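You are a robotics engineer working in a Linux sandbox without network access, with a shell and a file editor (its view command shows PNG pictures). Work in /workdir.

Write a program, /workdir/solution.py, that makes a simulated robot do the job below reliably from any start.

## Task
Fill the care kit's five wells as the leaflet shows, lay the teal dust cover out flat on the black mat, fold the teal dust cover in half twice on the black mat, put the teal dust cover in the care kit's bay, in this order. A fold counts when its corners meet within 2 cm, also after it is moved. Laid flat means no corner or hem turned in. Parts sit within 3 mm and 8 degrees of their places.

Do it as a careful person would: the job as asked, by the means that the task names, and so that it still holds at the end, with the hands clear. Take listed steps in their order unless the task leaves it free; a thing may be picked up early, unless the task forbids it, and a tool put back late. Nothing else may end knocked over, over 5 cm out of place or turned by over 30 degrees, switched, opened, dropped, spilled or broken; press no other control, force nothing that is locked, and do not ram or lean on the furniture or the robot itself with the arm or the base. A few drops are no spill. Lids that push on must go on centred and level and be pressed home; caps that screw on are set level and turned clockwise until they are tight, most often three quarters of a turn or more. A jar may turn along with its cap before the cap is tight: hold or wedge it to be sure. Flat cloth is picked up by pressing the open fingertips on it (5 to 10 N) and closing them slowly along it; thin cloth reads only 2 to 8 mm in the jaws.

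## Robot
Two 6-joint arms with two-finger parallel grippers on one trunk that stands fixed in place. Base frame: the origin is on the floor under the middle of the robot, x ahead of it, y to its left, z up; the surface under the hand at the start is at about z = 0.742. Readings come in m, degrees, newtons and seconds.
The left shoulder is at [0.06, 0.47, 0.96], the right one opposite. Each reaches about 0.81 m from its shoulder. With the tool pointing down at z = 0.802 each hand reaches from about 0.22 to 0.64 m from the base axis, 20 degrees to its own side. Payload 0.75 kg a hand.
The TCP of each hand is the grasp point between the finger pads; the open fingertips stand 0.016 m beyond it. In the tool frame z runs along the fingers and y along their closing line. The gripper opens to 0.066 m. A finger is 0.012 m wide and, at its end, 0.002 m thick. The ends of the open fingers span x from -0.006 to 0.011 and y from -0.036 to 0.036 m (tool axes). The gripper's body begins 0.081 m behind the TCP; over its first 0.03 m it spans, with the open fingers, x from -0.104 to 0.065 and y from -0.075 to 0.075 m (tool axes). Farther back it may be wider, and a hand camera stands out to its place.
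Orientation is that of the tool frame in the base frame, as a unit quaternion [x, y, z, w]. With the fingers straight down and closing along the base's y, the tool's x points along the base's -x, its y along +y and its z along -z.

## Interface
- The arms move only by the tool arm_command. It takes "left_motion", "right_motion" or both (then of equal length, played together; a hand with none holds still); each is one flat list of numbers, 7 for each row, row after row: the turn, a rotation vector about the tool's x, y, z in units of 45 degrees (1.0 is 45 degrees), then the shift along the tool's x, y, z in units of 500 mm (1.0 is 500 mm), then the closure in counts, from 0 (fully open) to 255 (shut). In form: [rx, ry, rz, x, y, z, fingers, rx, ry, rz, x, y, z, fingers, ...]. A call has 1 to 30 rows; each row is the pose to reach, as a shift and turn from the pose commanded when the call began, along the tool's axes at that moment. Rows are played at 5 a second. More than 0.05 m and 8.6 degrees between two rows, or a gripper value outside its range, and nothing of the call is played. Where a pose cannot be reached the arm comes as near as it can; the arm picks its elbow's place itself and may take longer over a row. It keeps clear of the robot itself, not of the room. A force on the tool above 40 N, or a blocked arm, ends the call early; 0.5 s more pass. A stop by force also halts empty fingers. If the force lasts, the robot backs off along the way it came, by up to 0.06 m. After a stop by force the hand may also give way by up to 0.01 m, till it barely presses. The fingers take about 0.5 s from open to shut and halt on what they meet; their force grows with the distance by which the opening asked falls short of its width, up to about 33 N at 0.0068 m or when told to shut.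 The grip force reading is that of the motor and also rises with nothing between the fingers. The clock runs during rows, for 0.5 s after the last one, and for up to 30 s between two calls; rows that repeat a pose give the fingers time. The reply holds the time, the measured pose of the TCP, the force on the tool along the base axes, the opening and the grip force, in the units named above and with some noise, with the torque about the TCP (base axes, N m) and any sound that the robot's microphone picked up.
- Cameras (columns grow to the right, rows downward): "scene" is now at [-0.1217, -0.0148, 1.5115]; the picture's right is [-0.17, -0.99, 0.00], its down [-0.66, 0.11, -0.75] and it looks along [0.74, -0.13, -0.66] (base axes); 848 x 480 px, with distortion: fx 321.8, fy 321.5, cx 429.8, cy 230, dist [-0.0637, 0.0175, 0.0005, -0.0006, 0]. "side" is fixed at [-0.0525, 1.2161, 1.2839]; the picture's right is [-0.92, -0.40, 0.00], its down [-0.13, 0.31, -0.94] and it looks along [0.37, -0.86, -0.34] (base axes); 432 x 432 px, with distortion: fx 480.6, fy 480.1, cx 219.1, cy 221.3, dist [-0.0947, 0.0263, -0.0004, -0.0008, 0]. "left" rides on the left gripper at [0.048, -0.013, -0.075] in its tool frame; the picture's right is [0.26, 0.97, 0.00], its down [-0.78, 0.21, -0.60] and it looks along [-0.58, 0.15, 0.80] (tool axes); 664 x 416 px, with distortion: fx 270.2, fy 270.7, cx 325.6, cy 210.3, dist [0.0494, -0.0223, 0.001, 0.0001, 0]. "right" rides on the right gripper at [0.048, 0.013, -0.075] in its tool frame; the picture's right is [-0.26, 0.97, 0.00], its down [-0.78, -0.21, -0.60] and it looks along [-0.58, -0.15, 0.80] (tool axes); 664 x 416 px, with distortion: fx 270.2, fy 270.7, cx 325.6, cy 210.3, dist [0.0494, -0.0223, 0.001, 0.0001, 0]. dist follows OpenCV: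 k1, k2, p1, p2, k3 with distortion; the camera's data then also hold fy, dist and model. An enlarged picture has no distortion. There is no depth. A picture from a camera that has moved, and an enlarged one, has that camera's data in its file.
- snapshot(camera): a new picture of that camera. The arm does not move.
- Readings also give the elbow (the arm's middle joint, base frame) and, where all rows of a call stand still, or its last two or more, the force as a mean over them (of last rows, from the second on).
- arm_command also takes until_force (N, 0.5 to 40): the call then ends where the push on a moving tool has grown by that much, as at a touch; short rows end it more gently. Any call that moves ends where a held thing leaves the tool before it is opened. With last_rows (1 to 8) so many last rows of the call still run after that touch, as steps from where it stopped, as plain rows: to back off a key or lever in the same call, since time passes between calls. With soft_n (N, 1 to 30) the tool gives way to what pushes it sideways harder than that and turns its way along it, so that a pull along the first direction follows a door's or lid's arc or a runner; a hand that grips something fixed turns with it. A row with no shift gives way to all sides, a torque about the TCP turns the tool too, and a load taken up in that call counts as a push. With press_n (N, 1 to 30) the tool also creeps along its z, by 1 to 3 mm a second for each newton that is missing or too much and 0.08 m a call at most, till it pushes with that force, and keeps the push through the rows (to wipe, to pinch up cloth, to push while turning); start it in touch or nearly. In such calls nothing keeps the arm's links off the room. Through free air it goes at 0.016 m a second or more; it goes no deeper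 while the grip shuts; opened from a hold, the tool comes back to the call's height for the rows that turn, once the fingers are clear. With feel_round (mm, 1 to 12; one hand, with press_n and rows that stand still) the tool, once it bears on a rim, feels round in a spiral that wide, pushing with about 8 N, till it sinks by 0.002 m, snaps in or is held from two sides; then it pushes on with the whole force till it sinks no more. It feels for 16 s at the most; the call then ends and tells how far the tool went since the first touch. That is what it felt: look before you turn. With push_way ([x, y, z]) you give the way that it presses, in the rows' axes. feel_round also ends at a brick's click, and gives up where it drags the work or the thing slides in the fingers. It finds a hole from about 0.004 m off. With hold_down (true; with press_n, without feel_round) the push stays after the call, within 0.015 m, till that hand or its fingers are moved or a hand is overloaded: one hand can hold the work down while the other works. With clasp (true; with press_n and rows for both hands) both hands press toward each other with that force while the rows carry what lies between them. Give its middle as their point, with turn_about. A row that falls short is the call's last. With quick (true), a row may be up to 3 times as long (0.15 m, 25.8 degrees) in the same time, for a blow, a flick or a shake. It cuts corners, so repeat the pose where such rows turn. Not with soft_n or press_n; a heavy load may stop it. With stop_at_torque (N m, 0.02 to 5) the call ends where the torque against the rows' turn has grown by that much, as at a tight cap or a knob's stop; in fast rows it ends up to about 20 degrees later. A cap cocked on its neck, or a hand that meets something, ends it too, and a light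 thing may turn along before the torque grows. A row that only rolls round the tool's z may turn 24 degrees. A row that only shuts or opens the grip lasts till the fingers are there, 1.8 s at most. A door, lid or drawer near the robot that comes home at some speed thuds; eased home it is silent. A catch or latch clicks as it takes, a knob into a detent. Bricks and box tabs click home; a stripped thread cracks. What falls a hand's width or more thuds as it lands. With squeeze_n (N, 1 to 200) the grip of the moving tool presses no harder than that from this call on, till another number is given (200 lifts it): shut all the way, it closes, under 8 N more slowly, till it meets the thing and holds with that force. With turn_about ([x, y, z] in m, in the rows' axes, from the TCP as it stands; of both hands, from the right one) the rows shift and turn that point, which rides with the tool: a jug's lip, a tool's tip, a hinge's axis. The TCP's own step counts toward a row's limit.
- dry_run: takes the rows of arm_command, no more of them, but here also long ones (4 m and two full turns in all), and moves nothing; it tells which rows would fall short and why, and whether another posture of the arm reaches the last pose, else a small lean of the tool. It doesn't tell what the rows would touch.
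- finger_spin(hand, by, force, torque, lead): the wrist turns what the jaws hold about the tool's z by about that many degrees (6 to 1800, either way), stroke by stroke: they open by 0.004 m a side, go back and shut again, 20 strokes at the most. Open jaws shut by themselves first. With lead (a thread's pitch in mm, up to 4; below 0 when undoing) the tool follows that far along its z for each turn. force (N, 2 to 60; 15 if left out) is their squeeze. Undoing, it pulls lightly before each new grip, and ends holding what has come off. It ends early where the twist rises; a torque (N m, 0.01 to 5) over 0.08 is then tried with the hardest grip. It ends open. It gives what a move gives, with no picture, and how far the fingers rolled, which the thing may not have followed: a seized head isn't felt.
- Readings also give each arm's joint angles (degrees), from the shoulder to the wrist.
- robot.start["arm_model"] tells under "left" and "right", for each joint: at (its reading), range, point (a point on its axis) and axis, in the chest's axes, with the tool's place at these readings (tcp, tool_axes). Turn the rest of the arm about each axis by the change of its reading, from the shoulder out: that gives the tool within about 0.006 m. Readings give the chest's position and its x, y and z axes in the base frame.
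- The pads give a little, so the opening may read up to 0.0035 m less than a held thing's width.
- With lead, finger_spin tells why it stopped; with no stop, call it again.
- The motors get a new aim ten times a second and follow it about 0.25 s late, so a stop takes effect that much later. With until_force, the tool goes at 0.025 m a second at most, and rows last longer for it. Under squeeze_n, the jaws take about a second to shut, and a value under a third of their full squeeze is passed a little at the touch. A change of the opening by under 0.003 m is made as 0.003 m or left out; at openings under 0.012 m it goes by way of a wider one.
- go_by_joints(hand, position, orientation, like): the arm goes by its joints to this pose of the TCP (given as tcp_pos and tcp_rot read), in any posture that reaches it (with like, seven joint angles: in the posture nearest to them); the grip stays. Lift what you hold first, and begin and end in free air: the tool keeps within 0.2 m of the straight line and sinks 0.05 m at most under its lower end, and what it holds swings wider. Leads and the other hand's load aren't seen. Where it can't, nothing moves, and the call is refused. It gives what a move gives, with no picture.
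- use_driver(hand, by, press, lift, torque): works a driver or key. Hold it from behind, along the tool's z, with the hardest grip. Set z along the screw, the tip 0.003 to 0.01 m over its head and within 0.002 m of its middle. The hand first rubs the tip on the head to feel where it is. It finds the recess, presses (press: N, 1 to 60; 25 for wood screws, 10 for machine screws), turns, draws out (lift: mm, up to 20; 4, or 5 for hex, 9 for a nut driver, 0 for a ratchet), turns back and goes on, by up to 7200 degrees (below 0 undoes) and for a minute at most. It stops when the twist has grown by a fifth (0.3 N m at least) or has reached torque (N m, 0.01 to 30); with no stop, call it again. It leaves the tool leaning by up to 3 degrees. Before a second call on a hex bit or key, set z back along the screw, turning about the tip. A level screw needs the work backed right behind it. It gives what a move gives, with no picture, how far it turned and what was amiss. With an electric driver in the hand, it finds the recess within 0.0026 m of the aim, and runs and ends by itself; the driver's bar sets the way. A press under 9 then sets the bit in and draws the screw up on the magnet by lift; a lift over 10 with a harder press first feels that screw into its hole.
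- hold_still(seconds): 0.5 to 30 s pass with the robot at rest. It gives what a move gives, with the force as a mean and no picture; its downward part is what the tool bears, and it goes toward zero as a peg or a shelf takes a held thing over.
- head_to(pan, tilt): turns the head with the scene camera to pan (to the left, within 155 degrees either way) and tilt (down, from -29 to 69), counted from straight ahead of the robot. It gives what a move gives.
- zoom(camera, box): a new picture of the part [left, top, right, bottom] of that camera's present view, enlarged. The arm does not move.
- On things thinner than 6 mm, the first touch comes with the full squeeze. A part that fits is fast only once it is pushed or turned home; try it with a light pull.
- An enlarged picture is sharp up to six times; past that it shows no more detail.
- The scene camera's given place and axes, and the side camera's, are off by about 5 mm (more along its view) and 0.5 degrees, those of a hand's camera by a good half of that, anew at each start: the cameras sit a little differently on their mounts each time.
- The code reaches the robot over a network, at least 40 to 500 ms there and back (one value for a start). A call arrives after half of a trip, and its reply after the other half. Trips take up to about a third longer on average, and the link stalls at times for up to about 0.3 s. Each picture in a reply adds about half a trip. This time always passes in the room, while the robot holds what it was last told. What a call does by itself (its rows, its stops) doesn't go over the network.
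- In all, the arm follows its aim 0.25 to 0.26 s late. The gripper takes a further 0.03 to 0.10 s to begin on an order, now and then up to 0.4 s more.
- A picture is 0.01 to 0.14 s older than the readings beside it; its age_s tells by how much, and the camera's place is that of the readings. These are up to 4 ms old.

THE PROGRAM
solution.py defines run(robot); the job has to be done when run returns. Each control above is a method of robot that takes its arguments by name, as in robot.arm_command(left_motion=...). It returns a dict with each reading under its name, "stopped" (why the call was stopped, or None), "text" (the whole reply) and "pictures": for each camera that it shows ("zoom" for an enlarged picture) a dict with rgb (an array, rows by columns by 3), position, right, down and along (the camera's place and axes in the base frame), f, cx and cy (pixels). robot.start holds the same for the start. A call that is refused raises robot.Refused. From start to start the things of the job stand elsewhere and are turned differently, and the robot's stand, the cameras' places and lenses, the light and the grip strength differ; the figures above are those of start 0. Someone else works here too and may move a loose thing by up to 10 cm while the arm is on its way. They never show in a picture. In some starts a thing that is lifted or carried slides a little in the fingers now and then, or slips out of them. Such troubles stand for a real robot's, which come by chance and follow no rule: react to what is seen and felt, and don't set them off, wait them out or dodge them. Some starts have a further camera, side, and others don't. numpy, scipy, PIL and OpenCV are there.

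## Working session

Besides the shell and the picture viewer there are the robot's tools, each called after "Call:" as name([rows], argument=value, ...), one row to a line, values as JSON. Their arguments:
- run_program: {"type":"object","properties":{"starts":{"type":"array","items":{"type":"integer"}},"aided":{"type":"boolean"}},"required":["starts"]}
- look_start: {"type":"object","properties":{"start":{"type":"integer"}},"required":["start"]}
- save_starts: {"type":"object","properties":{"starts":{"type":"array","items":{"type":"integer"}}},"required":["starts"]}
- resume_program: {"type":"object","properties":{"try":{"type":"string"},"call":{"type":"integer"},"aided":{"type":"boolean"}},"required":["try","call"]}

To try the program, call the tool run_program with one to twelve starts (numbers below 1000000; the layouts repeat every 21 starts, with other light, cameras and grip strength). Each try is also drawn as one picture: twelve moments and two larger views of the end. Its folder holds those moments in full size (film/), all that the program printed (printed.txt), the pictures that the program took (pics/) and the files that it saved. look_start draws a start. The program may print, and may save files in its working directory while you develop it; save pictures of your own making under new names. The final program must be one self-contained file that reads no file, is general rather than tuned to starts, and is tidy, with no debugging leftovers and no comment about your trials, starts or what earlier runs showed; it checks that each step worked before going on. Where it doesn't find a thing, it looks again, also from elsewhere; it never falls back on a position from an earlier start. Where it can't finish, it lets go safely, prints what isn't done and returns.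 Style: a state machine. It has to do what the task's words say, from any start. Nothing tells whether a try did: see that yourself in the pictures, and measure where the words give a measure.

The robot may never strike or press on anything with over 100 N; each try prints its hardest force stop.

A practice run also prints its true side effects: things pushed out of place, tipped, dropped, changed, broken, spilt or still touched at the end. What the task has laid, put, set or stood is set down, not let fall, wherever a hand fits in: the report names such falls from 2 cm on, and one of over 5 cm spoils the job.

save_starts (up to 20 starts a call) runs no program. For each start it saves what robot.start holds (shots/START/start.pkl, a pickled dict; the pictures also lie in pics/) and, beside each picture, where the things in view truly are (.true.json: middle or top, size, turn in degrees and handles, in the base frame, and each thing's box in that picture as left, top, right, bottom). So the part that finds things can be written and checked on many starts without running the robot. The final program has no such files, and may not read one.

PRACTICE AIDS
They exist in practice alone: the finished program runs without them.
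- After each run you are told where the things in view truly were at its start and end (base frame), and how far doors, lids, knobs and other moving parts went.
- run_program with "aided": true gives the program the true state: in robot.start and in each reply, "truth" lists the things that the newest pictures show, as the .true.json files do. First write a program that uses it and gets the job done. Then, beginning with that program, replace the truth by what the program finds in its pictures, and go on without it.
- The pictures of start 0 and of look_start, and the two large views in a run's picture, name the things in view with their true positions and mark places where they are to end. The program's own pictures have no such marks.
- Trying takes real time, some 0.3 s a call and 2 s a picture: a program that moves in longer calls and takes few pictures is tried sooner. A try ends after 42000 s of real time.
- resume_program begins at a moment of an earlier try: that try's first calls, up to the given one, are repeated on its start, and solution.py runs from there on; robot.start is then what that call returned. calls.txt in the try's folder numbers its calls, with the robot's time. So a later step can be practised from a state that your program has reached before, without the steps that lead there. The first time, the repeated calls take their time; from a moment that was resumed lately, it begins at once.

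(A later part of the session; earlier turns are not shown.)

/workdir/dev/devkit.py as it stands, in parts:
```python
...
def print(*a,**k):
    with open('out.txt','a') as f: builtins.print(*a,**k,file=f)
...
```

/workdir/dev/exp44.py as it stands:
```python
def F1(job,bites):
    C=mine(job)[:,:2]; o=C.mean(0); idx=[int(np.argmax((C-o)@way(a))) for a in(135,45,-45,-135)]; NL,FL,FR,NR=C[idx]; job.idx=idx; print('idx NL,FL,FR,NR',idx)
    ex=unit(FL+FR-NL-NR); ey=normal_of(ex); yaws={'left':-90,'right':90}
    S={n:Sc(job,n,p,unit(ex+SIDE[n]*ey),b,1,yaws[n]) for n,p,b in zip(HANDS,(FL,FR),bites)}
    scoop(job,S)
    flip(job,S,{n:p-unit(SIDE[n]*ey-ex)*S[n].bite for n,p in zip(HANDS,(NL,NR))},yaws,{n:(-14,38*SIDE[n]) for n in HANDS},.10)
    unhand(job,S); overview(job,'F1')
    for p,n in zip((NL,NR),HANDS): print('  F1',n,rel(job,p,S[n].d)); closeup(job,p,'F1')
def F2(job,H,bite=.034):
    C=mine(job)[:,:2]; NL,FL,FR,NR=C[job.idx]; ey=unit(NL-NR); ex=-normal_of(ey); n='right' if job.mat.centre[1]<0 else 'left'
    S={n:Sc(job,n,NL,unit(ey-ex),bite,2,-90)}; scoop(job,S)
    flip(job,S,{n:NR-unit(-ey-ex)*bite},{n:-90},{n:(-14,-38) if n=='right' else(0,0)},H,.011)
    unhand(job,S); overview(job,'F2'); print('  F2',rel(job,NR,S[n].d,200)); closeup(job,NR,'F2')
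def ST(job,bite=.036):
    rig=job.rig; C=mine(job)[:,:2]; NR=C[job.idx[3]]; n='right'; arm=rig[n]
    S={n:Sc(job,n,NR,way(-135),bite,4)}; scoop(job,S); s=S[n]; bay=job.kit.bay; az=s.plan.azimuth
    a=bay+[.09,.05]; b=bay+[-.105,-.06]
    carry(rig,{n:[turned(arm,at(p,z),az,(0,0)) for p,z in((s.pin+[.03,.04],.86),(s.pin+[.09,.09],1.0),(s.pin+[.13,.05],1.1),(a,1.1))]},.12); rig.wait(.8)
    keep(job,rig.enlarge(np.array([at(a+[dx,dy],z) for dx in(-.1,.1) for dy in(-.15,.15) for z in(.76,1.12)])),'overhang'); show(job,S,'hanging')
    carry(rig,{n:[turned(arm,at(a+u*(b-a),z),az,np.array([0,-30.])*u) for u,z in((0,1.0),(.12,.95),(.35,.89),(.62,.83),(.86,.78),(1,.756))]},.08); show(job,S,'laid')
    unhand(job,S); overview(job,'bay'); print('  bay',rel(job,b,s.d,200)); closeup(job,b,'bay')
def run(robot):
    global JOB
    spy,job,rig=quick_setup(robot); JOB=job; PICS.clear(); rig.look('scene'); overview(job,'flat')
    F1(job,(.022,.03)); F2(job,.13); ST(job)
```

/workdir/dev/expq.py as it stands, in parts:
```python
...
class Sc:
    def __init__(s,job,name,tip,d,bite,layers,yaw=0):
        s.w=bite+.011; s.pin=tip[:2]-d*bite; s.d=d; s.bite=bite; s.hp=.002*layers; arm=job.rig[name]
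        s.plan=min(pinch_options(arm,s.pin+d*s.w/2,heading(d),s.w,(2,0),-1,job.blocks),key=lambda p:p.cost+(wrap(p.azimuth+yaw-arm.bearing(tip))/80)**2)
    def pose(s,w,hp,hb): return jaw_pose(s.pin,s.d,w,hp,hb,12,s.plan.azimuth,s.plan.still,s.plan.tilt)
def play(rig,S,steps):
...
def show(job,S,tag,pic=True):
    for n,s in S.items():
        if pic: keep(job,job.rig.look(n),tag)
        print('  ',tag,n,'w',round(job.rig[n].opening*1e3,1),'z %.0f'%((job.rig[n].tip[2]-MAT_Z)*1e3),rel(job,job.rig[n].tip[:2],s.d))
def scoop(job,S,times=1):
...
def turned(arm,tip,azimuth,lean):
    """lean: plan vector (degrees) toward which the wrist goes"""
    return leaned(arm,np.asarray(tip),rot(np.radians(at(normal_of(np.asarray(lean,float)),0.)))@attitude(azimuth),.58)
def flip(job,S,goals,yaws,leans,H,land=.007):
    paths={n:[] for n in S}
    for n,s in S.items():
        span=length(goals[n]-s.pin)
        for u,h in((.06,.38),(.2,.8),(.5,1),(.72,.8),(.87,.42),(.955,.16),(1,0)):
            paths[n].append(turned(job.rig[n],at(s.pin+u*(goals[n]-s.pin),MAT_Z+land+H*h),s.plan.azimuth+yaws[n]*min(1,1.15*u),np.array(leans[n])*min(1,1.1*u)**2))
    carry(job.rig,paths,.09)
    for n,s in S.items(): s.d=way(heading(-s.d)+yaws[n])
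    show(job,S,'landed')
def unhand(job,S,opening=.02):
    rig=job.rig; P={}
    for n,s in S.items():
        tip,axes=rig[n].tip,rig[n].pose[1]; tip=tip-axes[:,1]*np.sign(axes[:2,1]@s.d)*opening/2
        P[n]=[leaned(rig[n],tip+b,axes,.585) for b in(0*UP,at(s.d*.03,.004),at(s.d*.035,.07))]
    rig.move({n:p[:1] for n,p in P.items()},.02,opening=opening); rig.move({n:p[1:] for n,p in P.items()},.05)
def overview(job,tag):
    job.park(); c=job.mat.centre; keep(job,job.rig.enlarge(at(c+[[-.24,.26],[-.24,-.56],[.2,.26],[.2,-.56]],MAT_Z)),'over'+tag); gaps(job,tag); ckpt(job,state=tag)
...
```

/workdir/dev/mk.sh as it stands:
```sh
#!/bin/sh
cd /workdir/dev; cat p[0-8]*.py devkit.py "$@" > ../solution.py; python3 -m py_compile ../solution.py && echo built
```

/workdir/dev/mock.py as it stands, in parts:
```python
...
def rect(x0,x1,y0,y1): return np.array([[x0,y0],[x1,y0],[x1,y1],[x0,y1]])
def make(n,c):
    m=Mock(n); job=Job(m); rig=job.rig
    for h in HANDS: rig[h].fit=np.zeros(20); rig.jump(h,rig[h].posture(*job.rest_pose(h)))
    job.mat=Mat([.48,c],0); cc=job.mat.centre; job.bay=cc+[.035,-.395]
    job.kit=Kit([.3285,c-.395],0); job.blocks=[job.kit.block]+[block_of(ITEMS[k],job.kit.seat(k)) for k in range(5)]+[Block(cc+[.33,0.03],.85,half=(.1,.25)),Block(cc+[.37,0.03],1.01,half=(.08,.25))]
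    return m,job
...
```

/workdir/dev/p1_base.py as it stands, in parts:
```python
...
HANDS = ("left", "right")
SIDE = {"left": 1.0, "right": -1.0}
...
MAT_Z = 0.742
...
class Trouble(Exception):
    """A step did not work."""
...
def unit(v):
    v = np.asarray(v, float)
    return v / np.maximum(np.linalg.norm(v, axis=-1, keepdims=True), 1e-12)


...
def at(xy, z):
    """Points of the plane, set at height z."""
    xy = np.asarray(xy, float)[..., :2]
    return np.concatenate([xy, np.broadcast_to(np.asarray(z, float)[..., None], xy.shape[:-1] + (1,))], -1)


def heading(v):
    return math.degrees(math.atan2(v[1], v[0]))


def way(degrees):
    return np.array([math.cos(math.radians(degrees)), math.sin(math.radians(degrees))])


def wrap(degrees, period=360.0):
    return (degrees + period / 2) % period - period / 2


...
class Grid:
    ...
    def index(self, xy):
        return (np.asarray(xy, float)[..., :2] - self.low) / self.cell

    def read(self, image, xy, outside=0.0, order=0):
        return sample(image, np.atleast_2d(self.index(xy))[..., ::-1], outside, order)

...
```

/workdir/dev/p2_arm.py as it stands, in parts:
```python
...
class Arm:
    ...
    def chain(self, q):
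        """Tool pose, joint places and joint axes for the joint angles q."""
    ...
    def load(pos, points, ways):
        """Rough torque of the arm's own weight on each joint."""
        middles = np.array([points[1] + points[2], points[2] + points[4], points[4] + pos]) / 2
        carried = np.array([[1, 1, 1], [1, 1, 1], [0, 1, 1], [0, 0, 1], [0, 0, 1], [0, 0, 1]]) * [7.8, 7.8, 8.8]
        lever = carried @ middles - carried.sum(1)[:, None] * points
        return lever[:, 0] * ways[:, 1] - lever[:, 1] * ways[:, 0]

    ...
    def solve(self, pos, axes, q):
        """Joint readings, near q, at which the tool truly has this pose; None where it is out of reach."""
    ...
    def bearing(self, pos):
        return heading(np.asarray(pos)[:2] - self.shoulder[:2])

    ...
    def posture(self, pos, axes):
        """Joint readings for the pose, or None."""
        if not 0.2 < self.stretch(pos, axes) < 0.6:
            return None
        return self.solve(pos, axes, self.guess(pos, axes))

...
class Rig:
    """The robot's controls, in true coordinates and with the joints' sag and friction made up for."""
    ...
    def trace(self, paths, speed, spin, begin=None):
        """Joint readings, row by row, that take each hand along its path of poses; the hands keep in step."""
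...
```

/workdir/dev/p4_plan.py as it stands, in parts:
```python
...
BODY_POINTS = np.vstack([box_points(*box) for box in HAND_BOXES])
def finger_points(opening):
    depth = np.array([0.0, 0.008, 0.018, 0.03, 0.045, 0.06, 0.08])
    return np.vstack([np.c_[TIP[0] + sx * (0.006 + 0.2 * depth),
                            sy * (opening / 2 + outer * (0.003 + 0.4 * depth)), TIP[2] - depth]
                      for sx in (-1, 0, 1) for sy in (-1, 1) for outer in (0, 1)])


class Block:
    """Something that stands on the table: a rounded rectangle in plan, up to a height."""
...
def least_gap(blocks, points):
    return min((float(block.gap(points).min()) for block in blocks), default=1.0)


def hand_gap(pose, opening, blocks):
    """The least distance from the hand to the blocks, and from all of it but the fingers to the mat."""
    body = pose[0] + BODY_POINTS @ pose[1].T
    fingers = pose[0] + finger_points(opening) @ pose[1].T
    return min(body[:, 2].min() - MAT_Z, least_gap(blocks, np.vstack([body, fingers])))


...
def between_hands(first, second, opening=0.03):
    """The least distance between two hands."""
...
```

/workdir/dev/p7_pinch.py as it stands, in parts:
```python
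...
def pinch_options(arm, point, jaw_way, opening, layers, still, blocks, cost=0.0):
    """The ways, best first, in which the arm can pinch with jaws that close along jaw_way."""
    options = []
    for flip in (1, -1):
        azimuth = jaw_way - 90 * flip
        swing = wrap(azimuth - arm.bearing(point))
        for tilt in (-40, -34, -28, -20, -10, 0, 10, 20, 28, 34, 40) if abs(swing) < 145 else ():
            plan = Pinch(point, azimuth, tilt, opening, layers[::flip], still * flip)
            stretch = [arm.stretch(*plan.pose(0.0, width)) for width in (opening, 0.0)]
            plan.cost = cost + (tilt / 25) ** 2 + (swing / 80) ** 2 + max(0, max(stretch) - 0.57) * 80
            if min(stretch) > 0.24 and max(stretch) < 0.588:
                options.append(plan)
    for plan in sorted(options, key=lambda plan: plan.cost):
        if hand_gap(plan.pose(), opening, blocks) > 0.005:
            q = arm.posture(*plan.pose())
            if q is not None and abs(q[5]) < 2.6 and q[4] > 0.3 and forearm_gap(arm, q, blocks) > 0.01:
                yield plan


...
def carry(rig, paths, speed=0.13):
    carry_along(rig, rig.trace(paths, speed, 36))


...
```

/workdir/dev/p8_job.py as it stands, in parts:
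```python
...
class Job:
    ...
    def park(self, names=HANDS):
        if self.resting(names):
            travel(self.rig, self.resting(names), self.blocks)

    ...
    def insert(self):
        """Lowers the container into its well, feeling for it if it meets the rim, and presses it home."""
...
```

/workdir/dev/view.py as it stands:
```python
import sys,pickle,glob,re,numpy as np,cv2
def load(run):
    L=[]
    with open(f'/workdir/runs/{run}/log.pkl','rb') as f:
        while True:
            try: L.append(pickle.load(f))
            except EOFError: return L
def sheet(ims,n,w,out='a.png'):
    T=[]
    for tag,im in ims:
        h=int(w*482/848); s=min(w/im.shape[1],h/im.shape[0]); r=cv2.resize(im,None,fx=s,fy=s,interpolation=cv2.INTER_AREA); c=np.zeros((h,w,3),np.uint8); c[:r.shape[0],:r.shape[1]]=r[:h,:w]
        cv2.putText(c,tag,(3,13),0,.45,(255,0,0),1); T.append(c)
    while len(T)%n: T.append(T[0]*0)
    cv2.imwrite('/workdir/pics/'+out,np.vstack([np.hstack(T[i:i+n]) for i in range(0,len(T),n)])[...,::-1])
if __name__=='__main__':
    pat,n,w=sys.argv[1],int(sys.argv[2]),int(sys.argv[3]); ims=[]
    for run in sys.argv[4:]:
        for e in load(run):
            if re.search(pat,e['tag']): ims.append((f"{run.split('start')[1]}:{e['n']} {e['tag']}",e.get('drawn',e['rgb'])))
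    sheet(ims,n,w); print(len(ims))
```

```bash
cd /workdir/dev && cat ../runs/090_start4/out.txt | cut -c1-200; cat mock39.py; cat off.py | head -40; python3 -c "
import pickle;d=pickle.load(open('../shots/4/start.pkl','rb'));print(d['arm_model']['right']['range'])"
```

```text
resumed from (np.float64(0.006399999999999901), '/workdir/runs/086_start4/ckpt_61.pkl')
G flat      n63 t175 top 0.757 rel [[148, 220, 11], [-165, 215, 1], [-147, -222, 3], [162, -213, 1]] max 539 plan 539 sides [313 437 309 433] w [18.4, 17.8]
idx NL,FL,FR,NR [1, 0, 3, 2]
   lifted left w 0.0 z 33 {0: [21, -3, 1]}
   lifted right w 2.2 z 33 {3: [-1, 3, 30]}
from mock import *
G=off.__dict__
Rig.enlarge=lambda *a:None; Rig.look=lambda *a:None; Rig.allows=lambda s,n,p: heading(s[n].true_chain(p[-1])[1][:,2])*SIDE[n]<float(sys.argv[2])
Job.see_corner=lambda self,near,*a: near+(.006*self.out if a[1]=='top' else 0); Job.see_kit=lambda s:None
DECK=Block((0,0),.895,half=(.157,.8))
for c in eval(sys.argv[1]):
    m,job=make(0,c); print('=====',c); y=c-.015*np.sign(c)+.005
    job.cloth=find_cloth(top_camera(rect(.315,.615,y-.22,y+.22),c)); state='fold_once'
    def see(tag):
        t,e,n=job.tail,job.along,job.out; return find_cloth(top_camera(np.array([t,t-.22*e,t-.22*e-.15*n,t-.15*n]),c))
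    job.see_cloth=see
    while state:
        try:
            k0=len(m.trace); s0=state; state=getattr(job,state)()
            T=m.trace[k0:] or [m.q]; P=[{h:m.A[h].chain(r[h])[:2] for h in HANDS} for r in T]
            g=min(hand_gap(p[h],.03,job.blocks[1:]) for p in P for h in HANDS); B=[between_hands(*p.values(),0.) for p in P]; b=min(B)
            d=min((least_gap([DECK],p[h][0]+np.vstack([BODY_POINTS,finger_points(.02)])@p[h][1].T),h,i) for i,p in enumerate(P) for h in HANDS)
            print('  ',s0,'t%.0f gap %.0f between %.0f at %d/%d deck %.3f %s %d'%(m.t,g*1e3,b*1e3,np.argmin(B),len(B),*d),*['%s dq4 %.2f q5 %.2f q6 %.2f q4 %.2f lean %.0f'%(h,abs(np.diff([r[h][3] for r in T])).max(),min(abs(r[h][4]) for r in T),max(abs(r[h][5]) for r in T),max(abs(r[h][3]) for r in T),np.degrees(np.arccos(-max(p[h][1][2,2] for p in P)))) for h in HANDS])
        except Exception: traceback.print_exc(limit=-4); break
# offline helpers: loads the program's parts and logged pictures
import glob,sys,pickle
for fn in sorted(glob.glob('/workdir/dev/p[0-8]*.py')): exec(compile(open(fn).read(),fn,'exec'))
np.set_printoptions(precision=4,suppress=True,linewidth=200)
from view import load,sheet
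def cam_of(e):
    c=Camera.__new__(Camera); c.__dict__.update({k:v for k,v in e.items() if k in('rgb','pos','axes','focal','centre','lens','size','mount','q','opening')}); return c
def tr(e,n='cover'):
    for t in e['truth'] or []:
        if n in t['name']: return t
def mark(im,cam,xy,col,r=3,z=None):
    for p in np.atleast_2d(xy):
        u=cam.pixel(p if len(p)==3 else at(p,z or CLOTH_Z)); cv2.circle(im,(int(round(u[0])),int(round(u[1]))),r,col,-1 if r<3 else 1)
[[-175.0, 175.0], [-104.0, 70.0], [0.0, 0.0], [2.0, 178.0], [-175.0, 175.0], [-105.0, 126.0], [-175.0, 175.0]]
```

```bash
cd /workdir/dev && python3 view.py '.' 3 600 090_start4; cat mock.py
```

```text
3
# kinematic stand-in for the robot, to catch errors and reach problems offline
from off import *
import traceback
def hook(*a): pass
import off; off.hook=hook
class Mock:
    class Refused(Exception): pass
    def __init__(s,n):
        s.start=pickle.load(open(f'/workdir/shots/{n}/start.pkl','rb')); s.A={h:Arm(h,s.start) for h in HANDS}; s.t=0; s.n=0
        s.q={h:s.A[h].q.copy() for h in HANDS}; s.aim={h:s.q[h].copy() for h in HANDS}; s.w={h:.066 for h in HANDS}; s.held=.002; s.trace=[]
        for a in s.A.values(): a.fit=np.zeros(20)
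    def reply(s):
        r=dict(stopped=None,t=s.t); s.n+=1
        for h in HANDS:
            r[h+'_joint angles']=np.insert(np.degrees(s.q[h]),2,0); r[h+'_tcp_pos']=s.A[h].chain(s.q[h])[0]; r[h+'_width']=s.w[h]; r[h+'_wrist_force']=[0,0,0]; r[h+'_gripper_force']=0
        return r
    def step(s,h,aim):
        s.aim[h]=aim; sag,trail=s.A[h].play(aim); s.q[h]=np.clip(s.q[h],aim+sag-trail,aim+sag+trail)
    def ik(s,h,pos,R,q):
        a=s.A[h]; q=q.copy()
        for _ in range(30):
            p,ax,pts,ways=a.chain(q); e=np.r_[pos-p,rotvec(R@ax.T)]
            if abs(e).max()<1e-7: return q
            q+=np.linalg.solve(a.jacobian(p,pts,ways).T@a.jacobian(p,pts,ways)+1e-9*np.eye(6),a.jacobian(p,pts,ways).T@e)
        raise RuntimeError('ik')
    def arm_command(s,left_motion=None,right_motion=None,**k):
        M={h:np.reshape(m,(-1,7)) for h,m in(('left',left_motion),('right',right_motion)) if m is not None}
        base={h:s.A[h].chain(s.aim[h])[:2] for h in M}; n=len(next(iter(M.values()))); assert n<=30 and all(len(m)==n for m in M.values())
        for i in range(n):
            for h,m in M.items():
                p,R=base[h]; P=p+R@m[i,3:6]*.5; Q=R@rot(np.radians(m[i,:3]*45)); p0,R0=s.A[h].chain(s.aim[h])[:2]
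                assert length(P-p0)<=.05 and np.degrees(length(rotvec(R0.T@Q)))<=8.6 and 0<=m[i,6]<=255
                s.step(h,s.ik(h,P,Q,s.aim[h])); s.w[h]=max(.066*(1-m[i,6]/255),s.held)
            s.trace.append({h:s.q[h].copy() for h in HANDS})
        s.t+=.2*n+.8; return s.reply()
    def go_by_joints(s,hand,position,orientation,like):
        s.step(hand,np.radians(np.array(like)[JOINTS])); s.t+=2; return s.reply()
    def hold_still(s,seconds): s.t+=seconds; return s.reply()
def top_camera(poly,c):
    f=900; cam=Camera(dict(rgb=np.zeros((482,848,3),np.uint8),position=[.48,c,1.75],right=[0,-1,0],down=[-1,0,0],along=[0,0,-1],f=f,cx=424,cy=241))
    im=np.full((482,848,3),70,np.uint8); cv2.fillPoly(im,[np.round(cam.pixel(at(poly,CLOTH_Z))).astype(np.int32)],(60,170,170)); cam.rgb=im; return cam
def rect(x0,x1,y0,y1): return np.array([[x0,y0],[x1,y0],[x1,y1],[x0,y1]])
def make(n,c):
    m=Mock(n); job=Job(m); rig=job.rig
    for h in HANDS: rig[h].fit=np.zeros(20); rig.jump(h,rig[h].posture(*job.rest_pose(h)))
    job.mat=Mat([.48,c],0); cc=job.mat.centre; job.bay=cc+[.035,-.395]
    job.kit=Kit([.3285,c-.395],0); job.blocks=[job.kit.block]+[block_of(ITEMS[k],job.kit.seat(k)) for k in range(5)]+[Block(cc+[.33,0.03],.85,half=(.1,.25)),Block(cc+[.37,0.03],1.01,half=(.08,.25))]
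    return m,job
if __name__=='__main__':
  for style in ('across','perp'):
   off.PARAMS.update(style=style,closing='rows' if style=='across' else 'shift')
   for c in (.12,.07,-.08,-.18):
    m,job=make(0,c); y=c-.015*np.sign(c)+.005; S={}
    def see(tag):
        if tag=='inspect': S['k']=S.get('k',0)+1
        k=S['k']
        if tag=='inspect' and k==1: P=np.array([[.35,c+.03],[.35,c-.03],[.5,c-.07],[.6,c],[.45,c+.04]])
        elif tag=='inspect' and k==2: P=np.array([[.58,c+.26],[.35,c+.1],[.4,c+.02],[.35,c-.08],[.58,c-.22]]); P=np.array([[.58,c+.26],[.35,c-.085],[.58,c-.22]]) if style=='across' else np.array([[.58,c+.26],[.35,c+.125],[.58,c-.22]])
        elif tag=='inspect': P=rect(.305,.605,y-.21,y+.21)
        elif tag[:4]=='tail':
            d=job.direction; S['t']=S.get('t',0)+1
            if tag=='tail': S['tail']=job.rig[job.holder].tip[:2]-d*(.33 if S['t']==1 else .44)
            t=S['tail']; P=np.array([t,t+d*.1+normal_of(d)*.07,t+d*.25,t+d*.1-normal_of(d)*.07])
        elif tag=='fold1': P=rect(.305,.455,y-.21,y+.21)
        else: P=rect(.305,.455,*sorted([y,y-.21*np.sign(c)]))
        job.cloth=find_cloth(top_camera(P,c)); return job.cloth
    job.see_cloth=see; state='inspect'; seq=[]
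    try:
        while state:
            k0=len(m.trace); s0=state; state=getattr(job,state)()
            g=min([hand_gap(m.A[h].chain(r[h])[:2],.03,job.blocks[1:]) for r in m.trace[k0::3] for h in HANDS]+[1]); b=min([between_hands(*[m.A[h].chain(r[h])[:2] for h in HANDS]) for r in m.trace[k0::3]]+[1])
            seq.append('%s(%.0f g%.0f b%.0f)'%(s0,m.t,g*1e3,b*1e3))
    except Exception: traceback.print_exc(limit=-4)
    print(style,c,*seq)
```

View /workdir/pics/a.png

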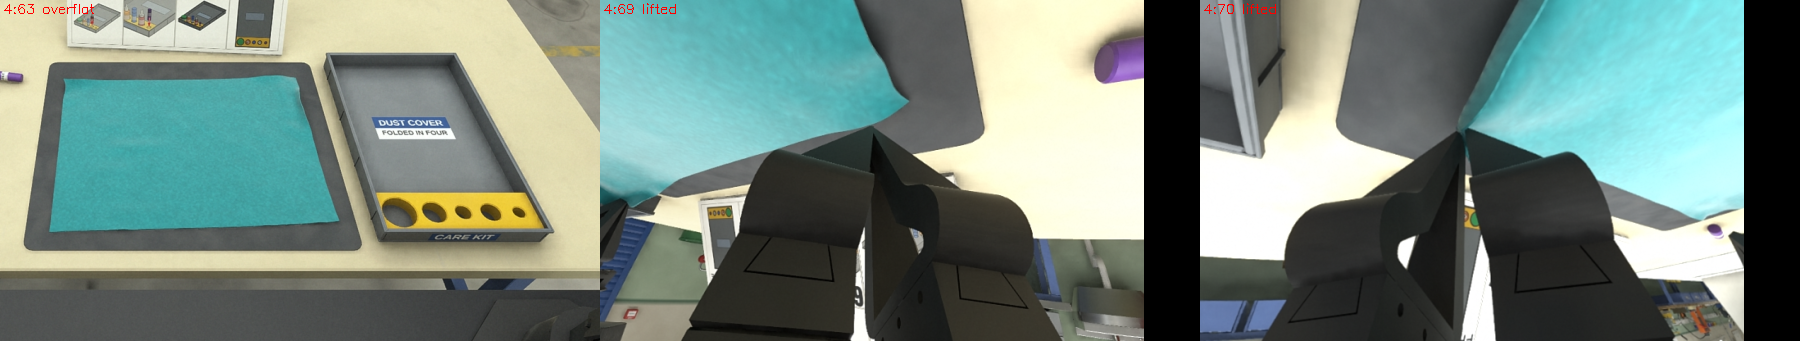

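```bash
cd /workdir/dev && cat > mockq.py <<'E'
from mock import *
G=off.__dict__
import builtins
for fn in sys.argv[2:]: exec(compile(open(fn).read(),fn,'exec'),G)
Rig.enlarge=lambda *a:None; Rig.look=lambda *a:None
for k in('keep','gaps','ckpt','show','closeup'): G[k]=lambda *a,**k:None
G['rel']=lambda *a:''; G['print']=lambda *a,**k:None
DECK=Block((0,0),.895,half=(.157,.8))
def report(m,job,k0,s0):
    T=m.trace[k0:] or [m.q]; P=[{h:m.A[h].chain(r[h])[:2] for h in HANDS} for r in T]
    g=min(hand_gap(p[h],.02,job.blocks[1:]) for p in P for h in HANDS); B=[between_hands(*p.values(),0.) for p in P]; b=min(B)
    d=min((least_gap([DECK],p[h][0]+np.vstack([BODY_POINTS,finger_points(.02)])@p[h][1].T),h,i) for i,p in enumerate(P) for h in HANDS)
    print('  ',s0,'t%.0f gap %.0f betw %.0f deck %.3f %s'%(m.t,g*1e3,b*1e3,*d[:2]),*['%s dq4 %.2f q5 %.2f q6 %.2f q4 %.2f lean %.0f'%(h,abs(np.diff([r[h][3] for r in T])).max(),min(abs(r[h][4]) for r in T),max(abs(r[h][5]) for r in T),max(abs(r[h][3]) for r in T),np.degrees(np.arccos(-max(p[h][1][2,2] for p in P)))) for h in HANDS])
if __name__=='__main__':
  for c in eval(sys.argv[1]):
    m,job=make(0,c); print('=====',c); G['mine']=lambda j:at(rect(.31,.615,c-.22,c+.22),MAT_Z)
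    for s in G['STEPS']:
        k0=len(m.trace)
        try: s(job)
        except Exception: traceback.print_exc(limit=-3); job.park()
        report(m,job,k0,'')
E
sed -i "s/{n:(-14,38\*SIDE\[n\]) for n in HANDS}/{n:(0,36*SIDE[n]) for n in HANDS}/; s/(-14,-38) if n/(0,-36) if n/" exp44.py
cat >> exp44.py <<'E'
STEPS=[lambda j:F1(j,(.03,.036)),lambda j:F2(j,.13),ST]
E
sed -i "s/F1(job,(.022,.03)); F2(job,.13); ST(job)/[s(job) for s in STEPS]/" exp44.py
python3 mockq.py "(.12,.07,-.08,-.18)" expq.py exp44.py 2>&1 | grep -v '^ *File\|^    \|Traceback'
```

```text
off.Trouble: the left hand cannot reach [0.362 0.326 0.804]
off.Trouble: the right hand cannot reach [ 0.395 -0.355  0.778]
off.Trouble: the left hand cannot reach [0.351 0.276 0.791]
off.Trouble: the right hand cannot reach [ 0.408 -0.391  0.771]
off.Trouble: the right hand cannot reach [ 0.354 -0.282  0.79 ]
off.Trouble: the right hand cannot reach [ 0.365 -0.382  0.804]
===== 0.12
===== 0.07
===== -0.08
===== -0.18
```

```bash
cd /workdir/dev && python3 - <<'E'
s=open('expq.py').read()
s=s.replace('''bite,layers,yaw=0):''','''bite,layers,then=None):''')
s=s.replace('''        s.plan=min(pinch_options(arm,s.pin+d*s.w/2,heading(d),s.w,(2,0),-1,job.blocks),key=lambda p:p.cost+(wrap(p.azimuth+yaw-arm.bearing(tip))/80)**2)
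''','''        s.arm=arm
        for s.plan in pinch_options(arm,s.pin+d*s.w/2,heading(d),s.w,(2,0),-1,job.blocks):
            if then is None: return
            s.path=then(s)
            try: job.rig.trace({name:s.path},.1,36,{name:arm.posture(*s.pose(0,.03,.03))}); return
            except Trouble: pass
        raise Trouble('no plan')
''')
a=s.index('def flip('); b=s.index('def unhand')
s=s[:a]+'''def arc(goal,yaw,lean,H,land=.007):
    def then(s):
        s.after=way(heading(-s.d)+yaw); g=goal-s.after*s.bite
        return [turned(s.arm,at(s.pin+u*(g-s.pin),MAT_Z+land+H*h),s.plan.azimuth+yaw*min(1,1.15*u),np.array(lean)*min(1,1.1*u)**2)
                for u,h in((.06,.38),(.2,.8),(.5,1),(.72,.8),(.87,.42),(.955,.16),(1,0))]
    return then
def flip(job,S):
    carry(job.rig,{n:s.path for n,s in S.items()},.09)
    for s in S.values(): s.d=s.after
    show(job,S,'landed')
'''+s[b:]
open('expq.py','w').write(s)
s=open('exp44.py').read()
a=s.index("    S={n:Sc(job,n,p,unit(ex+"); b=s.index("    unhand(job,S); overview(job,'F1')")
s=s[:a]+"""    S={n:Sc(job,n,p,unit(ex+SIDE[n]*ey),b,1,arc(g,yaws[n],(-10,38*SIDE[n]),.1)) for n,p,g,b in zip(HANDS,(FL,FR),(NL,NR),bites)}
    scoop(job,S); flip(job,S)
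"""+s[b:]
a=s.index("    S={n:Sc(job,n,NL,"); b=s.index("    unhand(job,S); overview(job,'F2')")
s=s[:a]+"""    S={n:Sc(job,n,NL,unit(ey-ex),bite,2,arc(NR,-90,(-10,-38) if n=='right' else(0,0),H,.011))}; scoop(job,S); flip(job,S)
"""+s[b:]
open('exp44.py','w').write(s)
E
sed -i "s/'%s dq4/'%s dq4/; s/    print('  ',s0/    builtins.print('  ',s0/; s/print('=====',c)/builtins.print('=====',c,flush=True)/" mockq.py
python3 -u mockq.py "(.12,.07,-.08,-.18)" expq.py exp44.py 2>&1 | grep -v '^ *File\|^     \|Traceback'
```

```text
===== 0.12
    STEPS=[lambda j:F1(j,(.03,.036)),lambda j:F2(j,.13),ST]
    S={n:Sc(job,n,p,unit(ex+SIDE[n]*ey),b,1,arc(g,yaws[n],(-10,38*SIDE[n]),.1)) for n,p,g,b in zip(HANDS,(FL,FR),(NL,NR),bites)}
    raise Trouble('no plan')
off.Trouble: no plan
    report(m,job,k0,'')
    ~~~~~~^^^^^^^^^^^^^
    builtins.print('  ',s0,'t%.0f gap %.0f betw %.0f deck %.3f %s'%(m.t,g*1e3,b*1e3,*d[:2]),*['%s dq4 %.2f q5 %.2f q6 %.2f q4 %.2f lean %.0f'%(h,abs(np.diff([r[h][3] for r in T])).max(),min(abs(r[h][4]) for r in T),max(abs(r[h][5]) for r in T),max(abs(r[h][3]) for r in T),np.degrees(np.arccos(-max(p[h][1][2,2] for p in P)))) for h in HANDS])
    return umr_maximum(a, axis, None, out, keepdims, initial, where)
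ValueError: zero-size array to reduction operation maximum which has no identity
```

```bash
cd /workdir/dev && sed -i 's/T=m.trace\[k0:\] or \[m.q\]/T=m.trace[k0:] or [m.q,m.q]/' mockq.py && cat > /tmp/t.py <<'E'
import sys; sys.argv=['x','0','expq.py']; sys.path.insert(0,'/workdir/dev')
from mockq import *
m,job=make(0,.12); arm=job.rig['left']; arm.limits=arm.limits*10; arm.limits[2,0]=0
for az in(-45,135):
  for lean in((-10,38),(0,36),(10,36),(0,25)):
    q=arm.posture(*G['turned'](arm,np.array([.59,.32,.77]),az,(0,0))); out=[]
    for u in np.linspace(0,1,41):
        q=arm.solve(*G['turned'](arm,np.array([.59-.26*u,.32,.75+.1*np.sin(np.pi*u)]),az-90*u,np.array(lean)*u*u),q)
        if q is None: break
        out.append(np.degrees(q))
    print(az,lean,len(out),np.array(out)[[0,len(out)//2,-1]].round().astype(int).tolist())
E
python3 /tmp/t.py
```

```text
-45 (-10, 38) 41 [[16, 54, 59, 0, 66, -29], [17, 19, 103, 10, 53, -79], [5, 23, 145, 95, 37, -221]]
-45 (0, 36) 41 [[16, 54, 59, 0, 66, -29], [17, 21, 101, 10, 56, -79], [5, 24, 138, 71, 38, -195]]
-45 (10, 36) 41 [[16, 54, 59, 0, 66, -29], [16, 22, 98, 11, 60, -79], [5, 27, 130, 56, 46, -178]]
-45 (0, 25) 41 [[16, 54, 59, 0, 66, -29], [18, 21, 100, 7, 57, -76], [13, 20, 137, 57, 29, -174]]
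135 (-10, 38) 41 [[16, 53, 62, 0, 65, 151], [16, 19, 104, 11, 53, 100], [4, 24, 144, 94, 37, -41]]
135 (0, 36) 41 [[16, 53, 62, 0, 65, 151], [16, 20, 101, 10, 56, 100], [5, 25, 137, 70, 39, -15]]
135 (10, 36) 41 [[16, 53, 62, 0, 65, 151], [15, 22, 99, 11, 60, 100], [4, 28, 130, 55, 47, 2]]
135 (0, 25) 41 [[16, 53, 62, 0, 65, 151], [17, 21, 100, 7, 57, 103], [12, 20, 137, 56, 30, 5]]
```

```bash
cd /workdir/dev && sed -i 's/if abs(swing) < 145 else/if abs(swing) < 165 else/; s/abs(q\[5\]) < 2.6 and q\[4\] > 0.3 and forearm_gap(arm, q, blocks) > 0.01:\n                yield/X/' p7_pinch.py && python3 - <<'E'
s=open('/workdir/dev/p7_pinch.py').read()
s=s.replace('abs(q[5]) < 2.6','abs(q[5]) < 2.88'); open('/workdir/dev/p7_pinch.py','w').write(s)
s=open('/workdir/dev/exp44.py').read()
s=s.replace("yaws={'left':-90,'right':90}","yaws={'left':-70,'right':70}").replace("unit(ex+SIDE[n]*ey),b","unit(ex+.7*SIDE[n]*ey),b").replace("(-10,38*SIDE[n])","(-6,36*SIDE[n])").replace("(-10,-38)","(-6,-36)")
open('/workdir/dev/exp44.py','w').write(s)
E
python3 -u mockq.py "(.12,.07,-.08,-.18)" expq.py exp44.py 2>&1 | grep  '^=\|^    t[0-9]\|Trouble:\|Error'
```

```text
===== 0.12
    t34 gap -12 betw 100 deck 0.028 right left dq4 0.16 q5 0.62 q6 2.36 q4 1.43 lean 37 right dq4 0.26 q5 0.34 q6 2.92 q4 1.64 lean 37
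    t64 gap 39 betw 100 deck 0.052 left left dq4 0.14 q5 0.23 q6 1.29 q4 0.32 lean 16 right dq4 0.00 q5 1.55 q6 0.00 q4 0.00 lean 0
off.Trouble: the right hand cannot reach [ 0.395 -0.355  0.778]
    t101 gap 18 betw 100 deck 0.015 right left dq4 0.00 q5 1.55 q6 0.00 q4 0.00 lean 0 right dq4 0.08 q5 0.55 q6 2.99 q4 0.87 lean 34
===== 0.07
    t31 gap -15 betw 100 deck 0.048 left left dq4 0.20 q5 0.57 q6 2.45 q4 1.58 lean 37 right dq4 0.26 q5 0.40 q6 2.67 q4 1.73 lean 37
    t63 gap 55 betw 100 deck 0.042 left left dq4 0.06 q5 0.26 q6 1.41 q4 0.15 lean 28 right dq4 0.00 q5 1.55 q6 0.00 q4 0.00 lean 0
off.Trouble: the right hand cannot reach [ 0.408 -0.391  0.771]
    t96 gap 19 betw 100 deck 0.015 right left dq4 0.00 q5 1.55 q6 0.00 q4 0.00 lean 0 right dq4 0.02 q5 0.45 q6 2.01 q4 0.07 lean 28
===== -0.08
    t32 gap -15 betw 100 deck 0.049 left left dq4 0.26 q5 0.39 q6 2.66 q4 1.76 lean 37 right dq4 0.18 q5 0.58 q6 2.44 q4 1.54 lean 37
    t62 gap -16 betw 100 deck 0.014 right left dq4 0.00 q5 1.55 q6 0.00 q4 0.00 lean 0 right dq4 0.18 q5 0.50 q6 0.98 q4 1.55 lean 37
    t95 gap -5 betw 100 deck 0.064 right left dq4 0.00 q5 1.55 q6 0.00 q4 0.00 lean 0 right dq4 0.14 q5 0.39 q6 1.44 q4 0.65 lean 30
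===== -0.18
    t35 gap -15 betw 100 deck 0.023 left left dq4 0.24 q5 0.28 q6 2.61 q4 1.44 lean 42 right dq4 0.13 q5 0.69 q6 2.26 q4 1.22 lean 36
    t63 gap -15 betw 100 deck 0.051 right left dq4 0.00 q5 1.55 q6 0.00 q4 0.00 lean 0 right dq4 0.13 q5 0.63 q6 0.77 q4 1.23 lean 36
    t95 gap -5 betw 100 deck 0.065 right left dq4 0.00 q5 1.55 q6 0.00 q4 0.00 lean 0 right dq4 0.15 q5 0.44 q6 1.25 q4 0.66 lean 30
```

```bash
cd /workdir/dev && sed -i "s/(-6,36\*SIDE\[n\])/(-6,36) if n=='left' else(-6,-15)/; s/(-6,-36) if n/(-6,-15) if n/; s/F1(j,(.03,.036))/F1(j,(.032,.032))/" exp44.py && python3 -u mockq.py "(-.08,)" expq.py exp44.py 2>&1 | grep  '^=\|^    t[0-9]\|Trouble:\|Error'; ./mk.sh expq.py exp44.py
```

```text
===== -0.08
    t36 gap 0 betw 100 deck 0.026 right left dq4 0.28 q5 0.39 q6 2.68 q4 1.75 lean 37 right dq4 0.11 q5 0.29 q6 2.33 q4 0.67 lean 23
    t67 gap -11 betw 100 deck 0.014 right left dq4 0.00 q5 1.55 q6 0.00 q4 0.00 lean 0 right dq4 0.14 q5 0.31 q6 1.25 q4 0.65 lean 30
    t99 gap -5 betw 100 deck 0.064 right left dq4 0.00 q5 1.55 q6 0.00 q4 0.00 lean 0 right dq4 0.14 q5 0.39 q6 1.44 q4 0.65 lean 30
built
```

Call:
resume_program(try="086_start4", call=61, aided=true)

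```text
start 4: the program crashed; ended at 207 s after 13 calls; force stops 0; side effects: kit taps on the floor; kit cover is still touched; picture: runs/091_start4/film.png
truly, at the start (base frame, m): small grease tub middle [0.618, 0.352, 0.764], turned -72.0 degrees; oil dropper bottle middle [0.356, 0.219, 0.789], turned 28.0 degrees; spare tap tube middle [0.398, 0.281, 0.784], turned -112.0 degrees; push grease gun middle [0.501, 0.252, 0.789], turned -107.0 degrees; fuse vial middle [0.628, 0.201, 0.768], turned 5.0 degrees; teal dust cover middle [0.516, -0.122, 0.766], its own corners [[0.553, -0.078, 0.743], [0.619, -0.152, 0.745], [0.474, -0.091, 0.777], [0.375, -0.097, 0.743]], 18% lying open; black mat top [0.48, -0.08, 0.742], turned -90.0 degrees; care kit's bay top [0.515, -0.475, 0.744], turned -90.0 degrees
truly, at the end (base frame, m): small grease tub middle [0.62, 0.398, 0.764], turned -79.0 degrees; oil dropper bottle middle [0.356, 0.434, 0.757], turned -2.0 degrees; push grease gun middle [0.4, 0.461, 0.754], turned 166.0 degrees; fuse vial middle [0.634, 0.243, 0.748], turned -9.0 degrees; teal dust cover middle [0.393, -0.086, 0.744], its own corners [[0.315, 0.115, 0.768], [0.314, 0.135, 0.743], [0.327, -0.304, 0.746], [0.361, -0.268, 0.75]], 51% lying open; black mat top [0.48, -0.08, 0.742], turned -90.0 degrees; care kit's bay top [0.515, -0.475, 0.744], turned -90.0 degrees; care kit case middle [0.482, -0.475, 0.757], turned -90.0 degrees
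Traceback (most recent call last):
  File "solution.py", line 2568, in run
    [s(job) for s in STEPS]
     ~^^^^^
  File "solution.py", line 2569, in <lambda>
    STEPS=[lambda j:F1(j,(.032,.032)),lambda j:F2(j,.13),ST]
                    ~~^^^^^^^^^^^^^^^
  File "solution.py", line 2551, in F1
    unhand(job,S); overview(job,'F1')
    ~~~~~~^^^^^^^
  File "solution.py", line 2542, in unhand
    rig.move({n:p[:1] for n,p in P.items()},.02,opening=opening); rig.move({n:p[1:] for n,p in P.items()},.05)
                                                                  ~~~~~~~~^^^^^^^^^^^^^^^^^^^^^^^^^^^^^^^^^^^^
  File "solution.py", line 438, in move
    return self.follow(self.trace(paths, speed, spin), opening, **options)
                       ~~~~~~~~~~^^^^^^^^^^^^^^^^^^^^
  File "solution.py", line 423, in trace
    raise Trouble(f"the {name} hand cannot reach {np.round(pose[0], 3)}")
<run_path>.Trouble: the left hand cannot reach [0.319 0.131 0.771]
```

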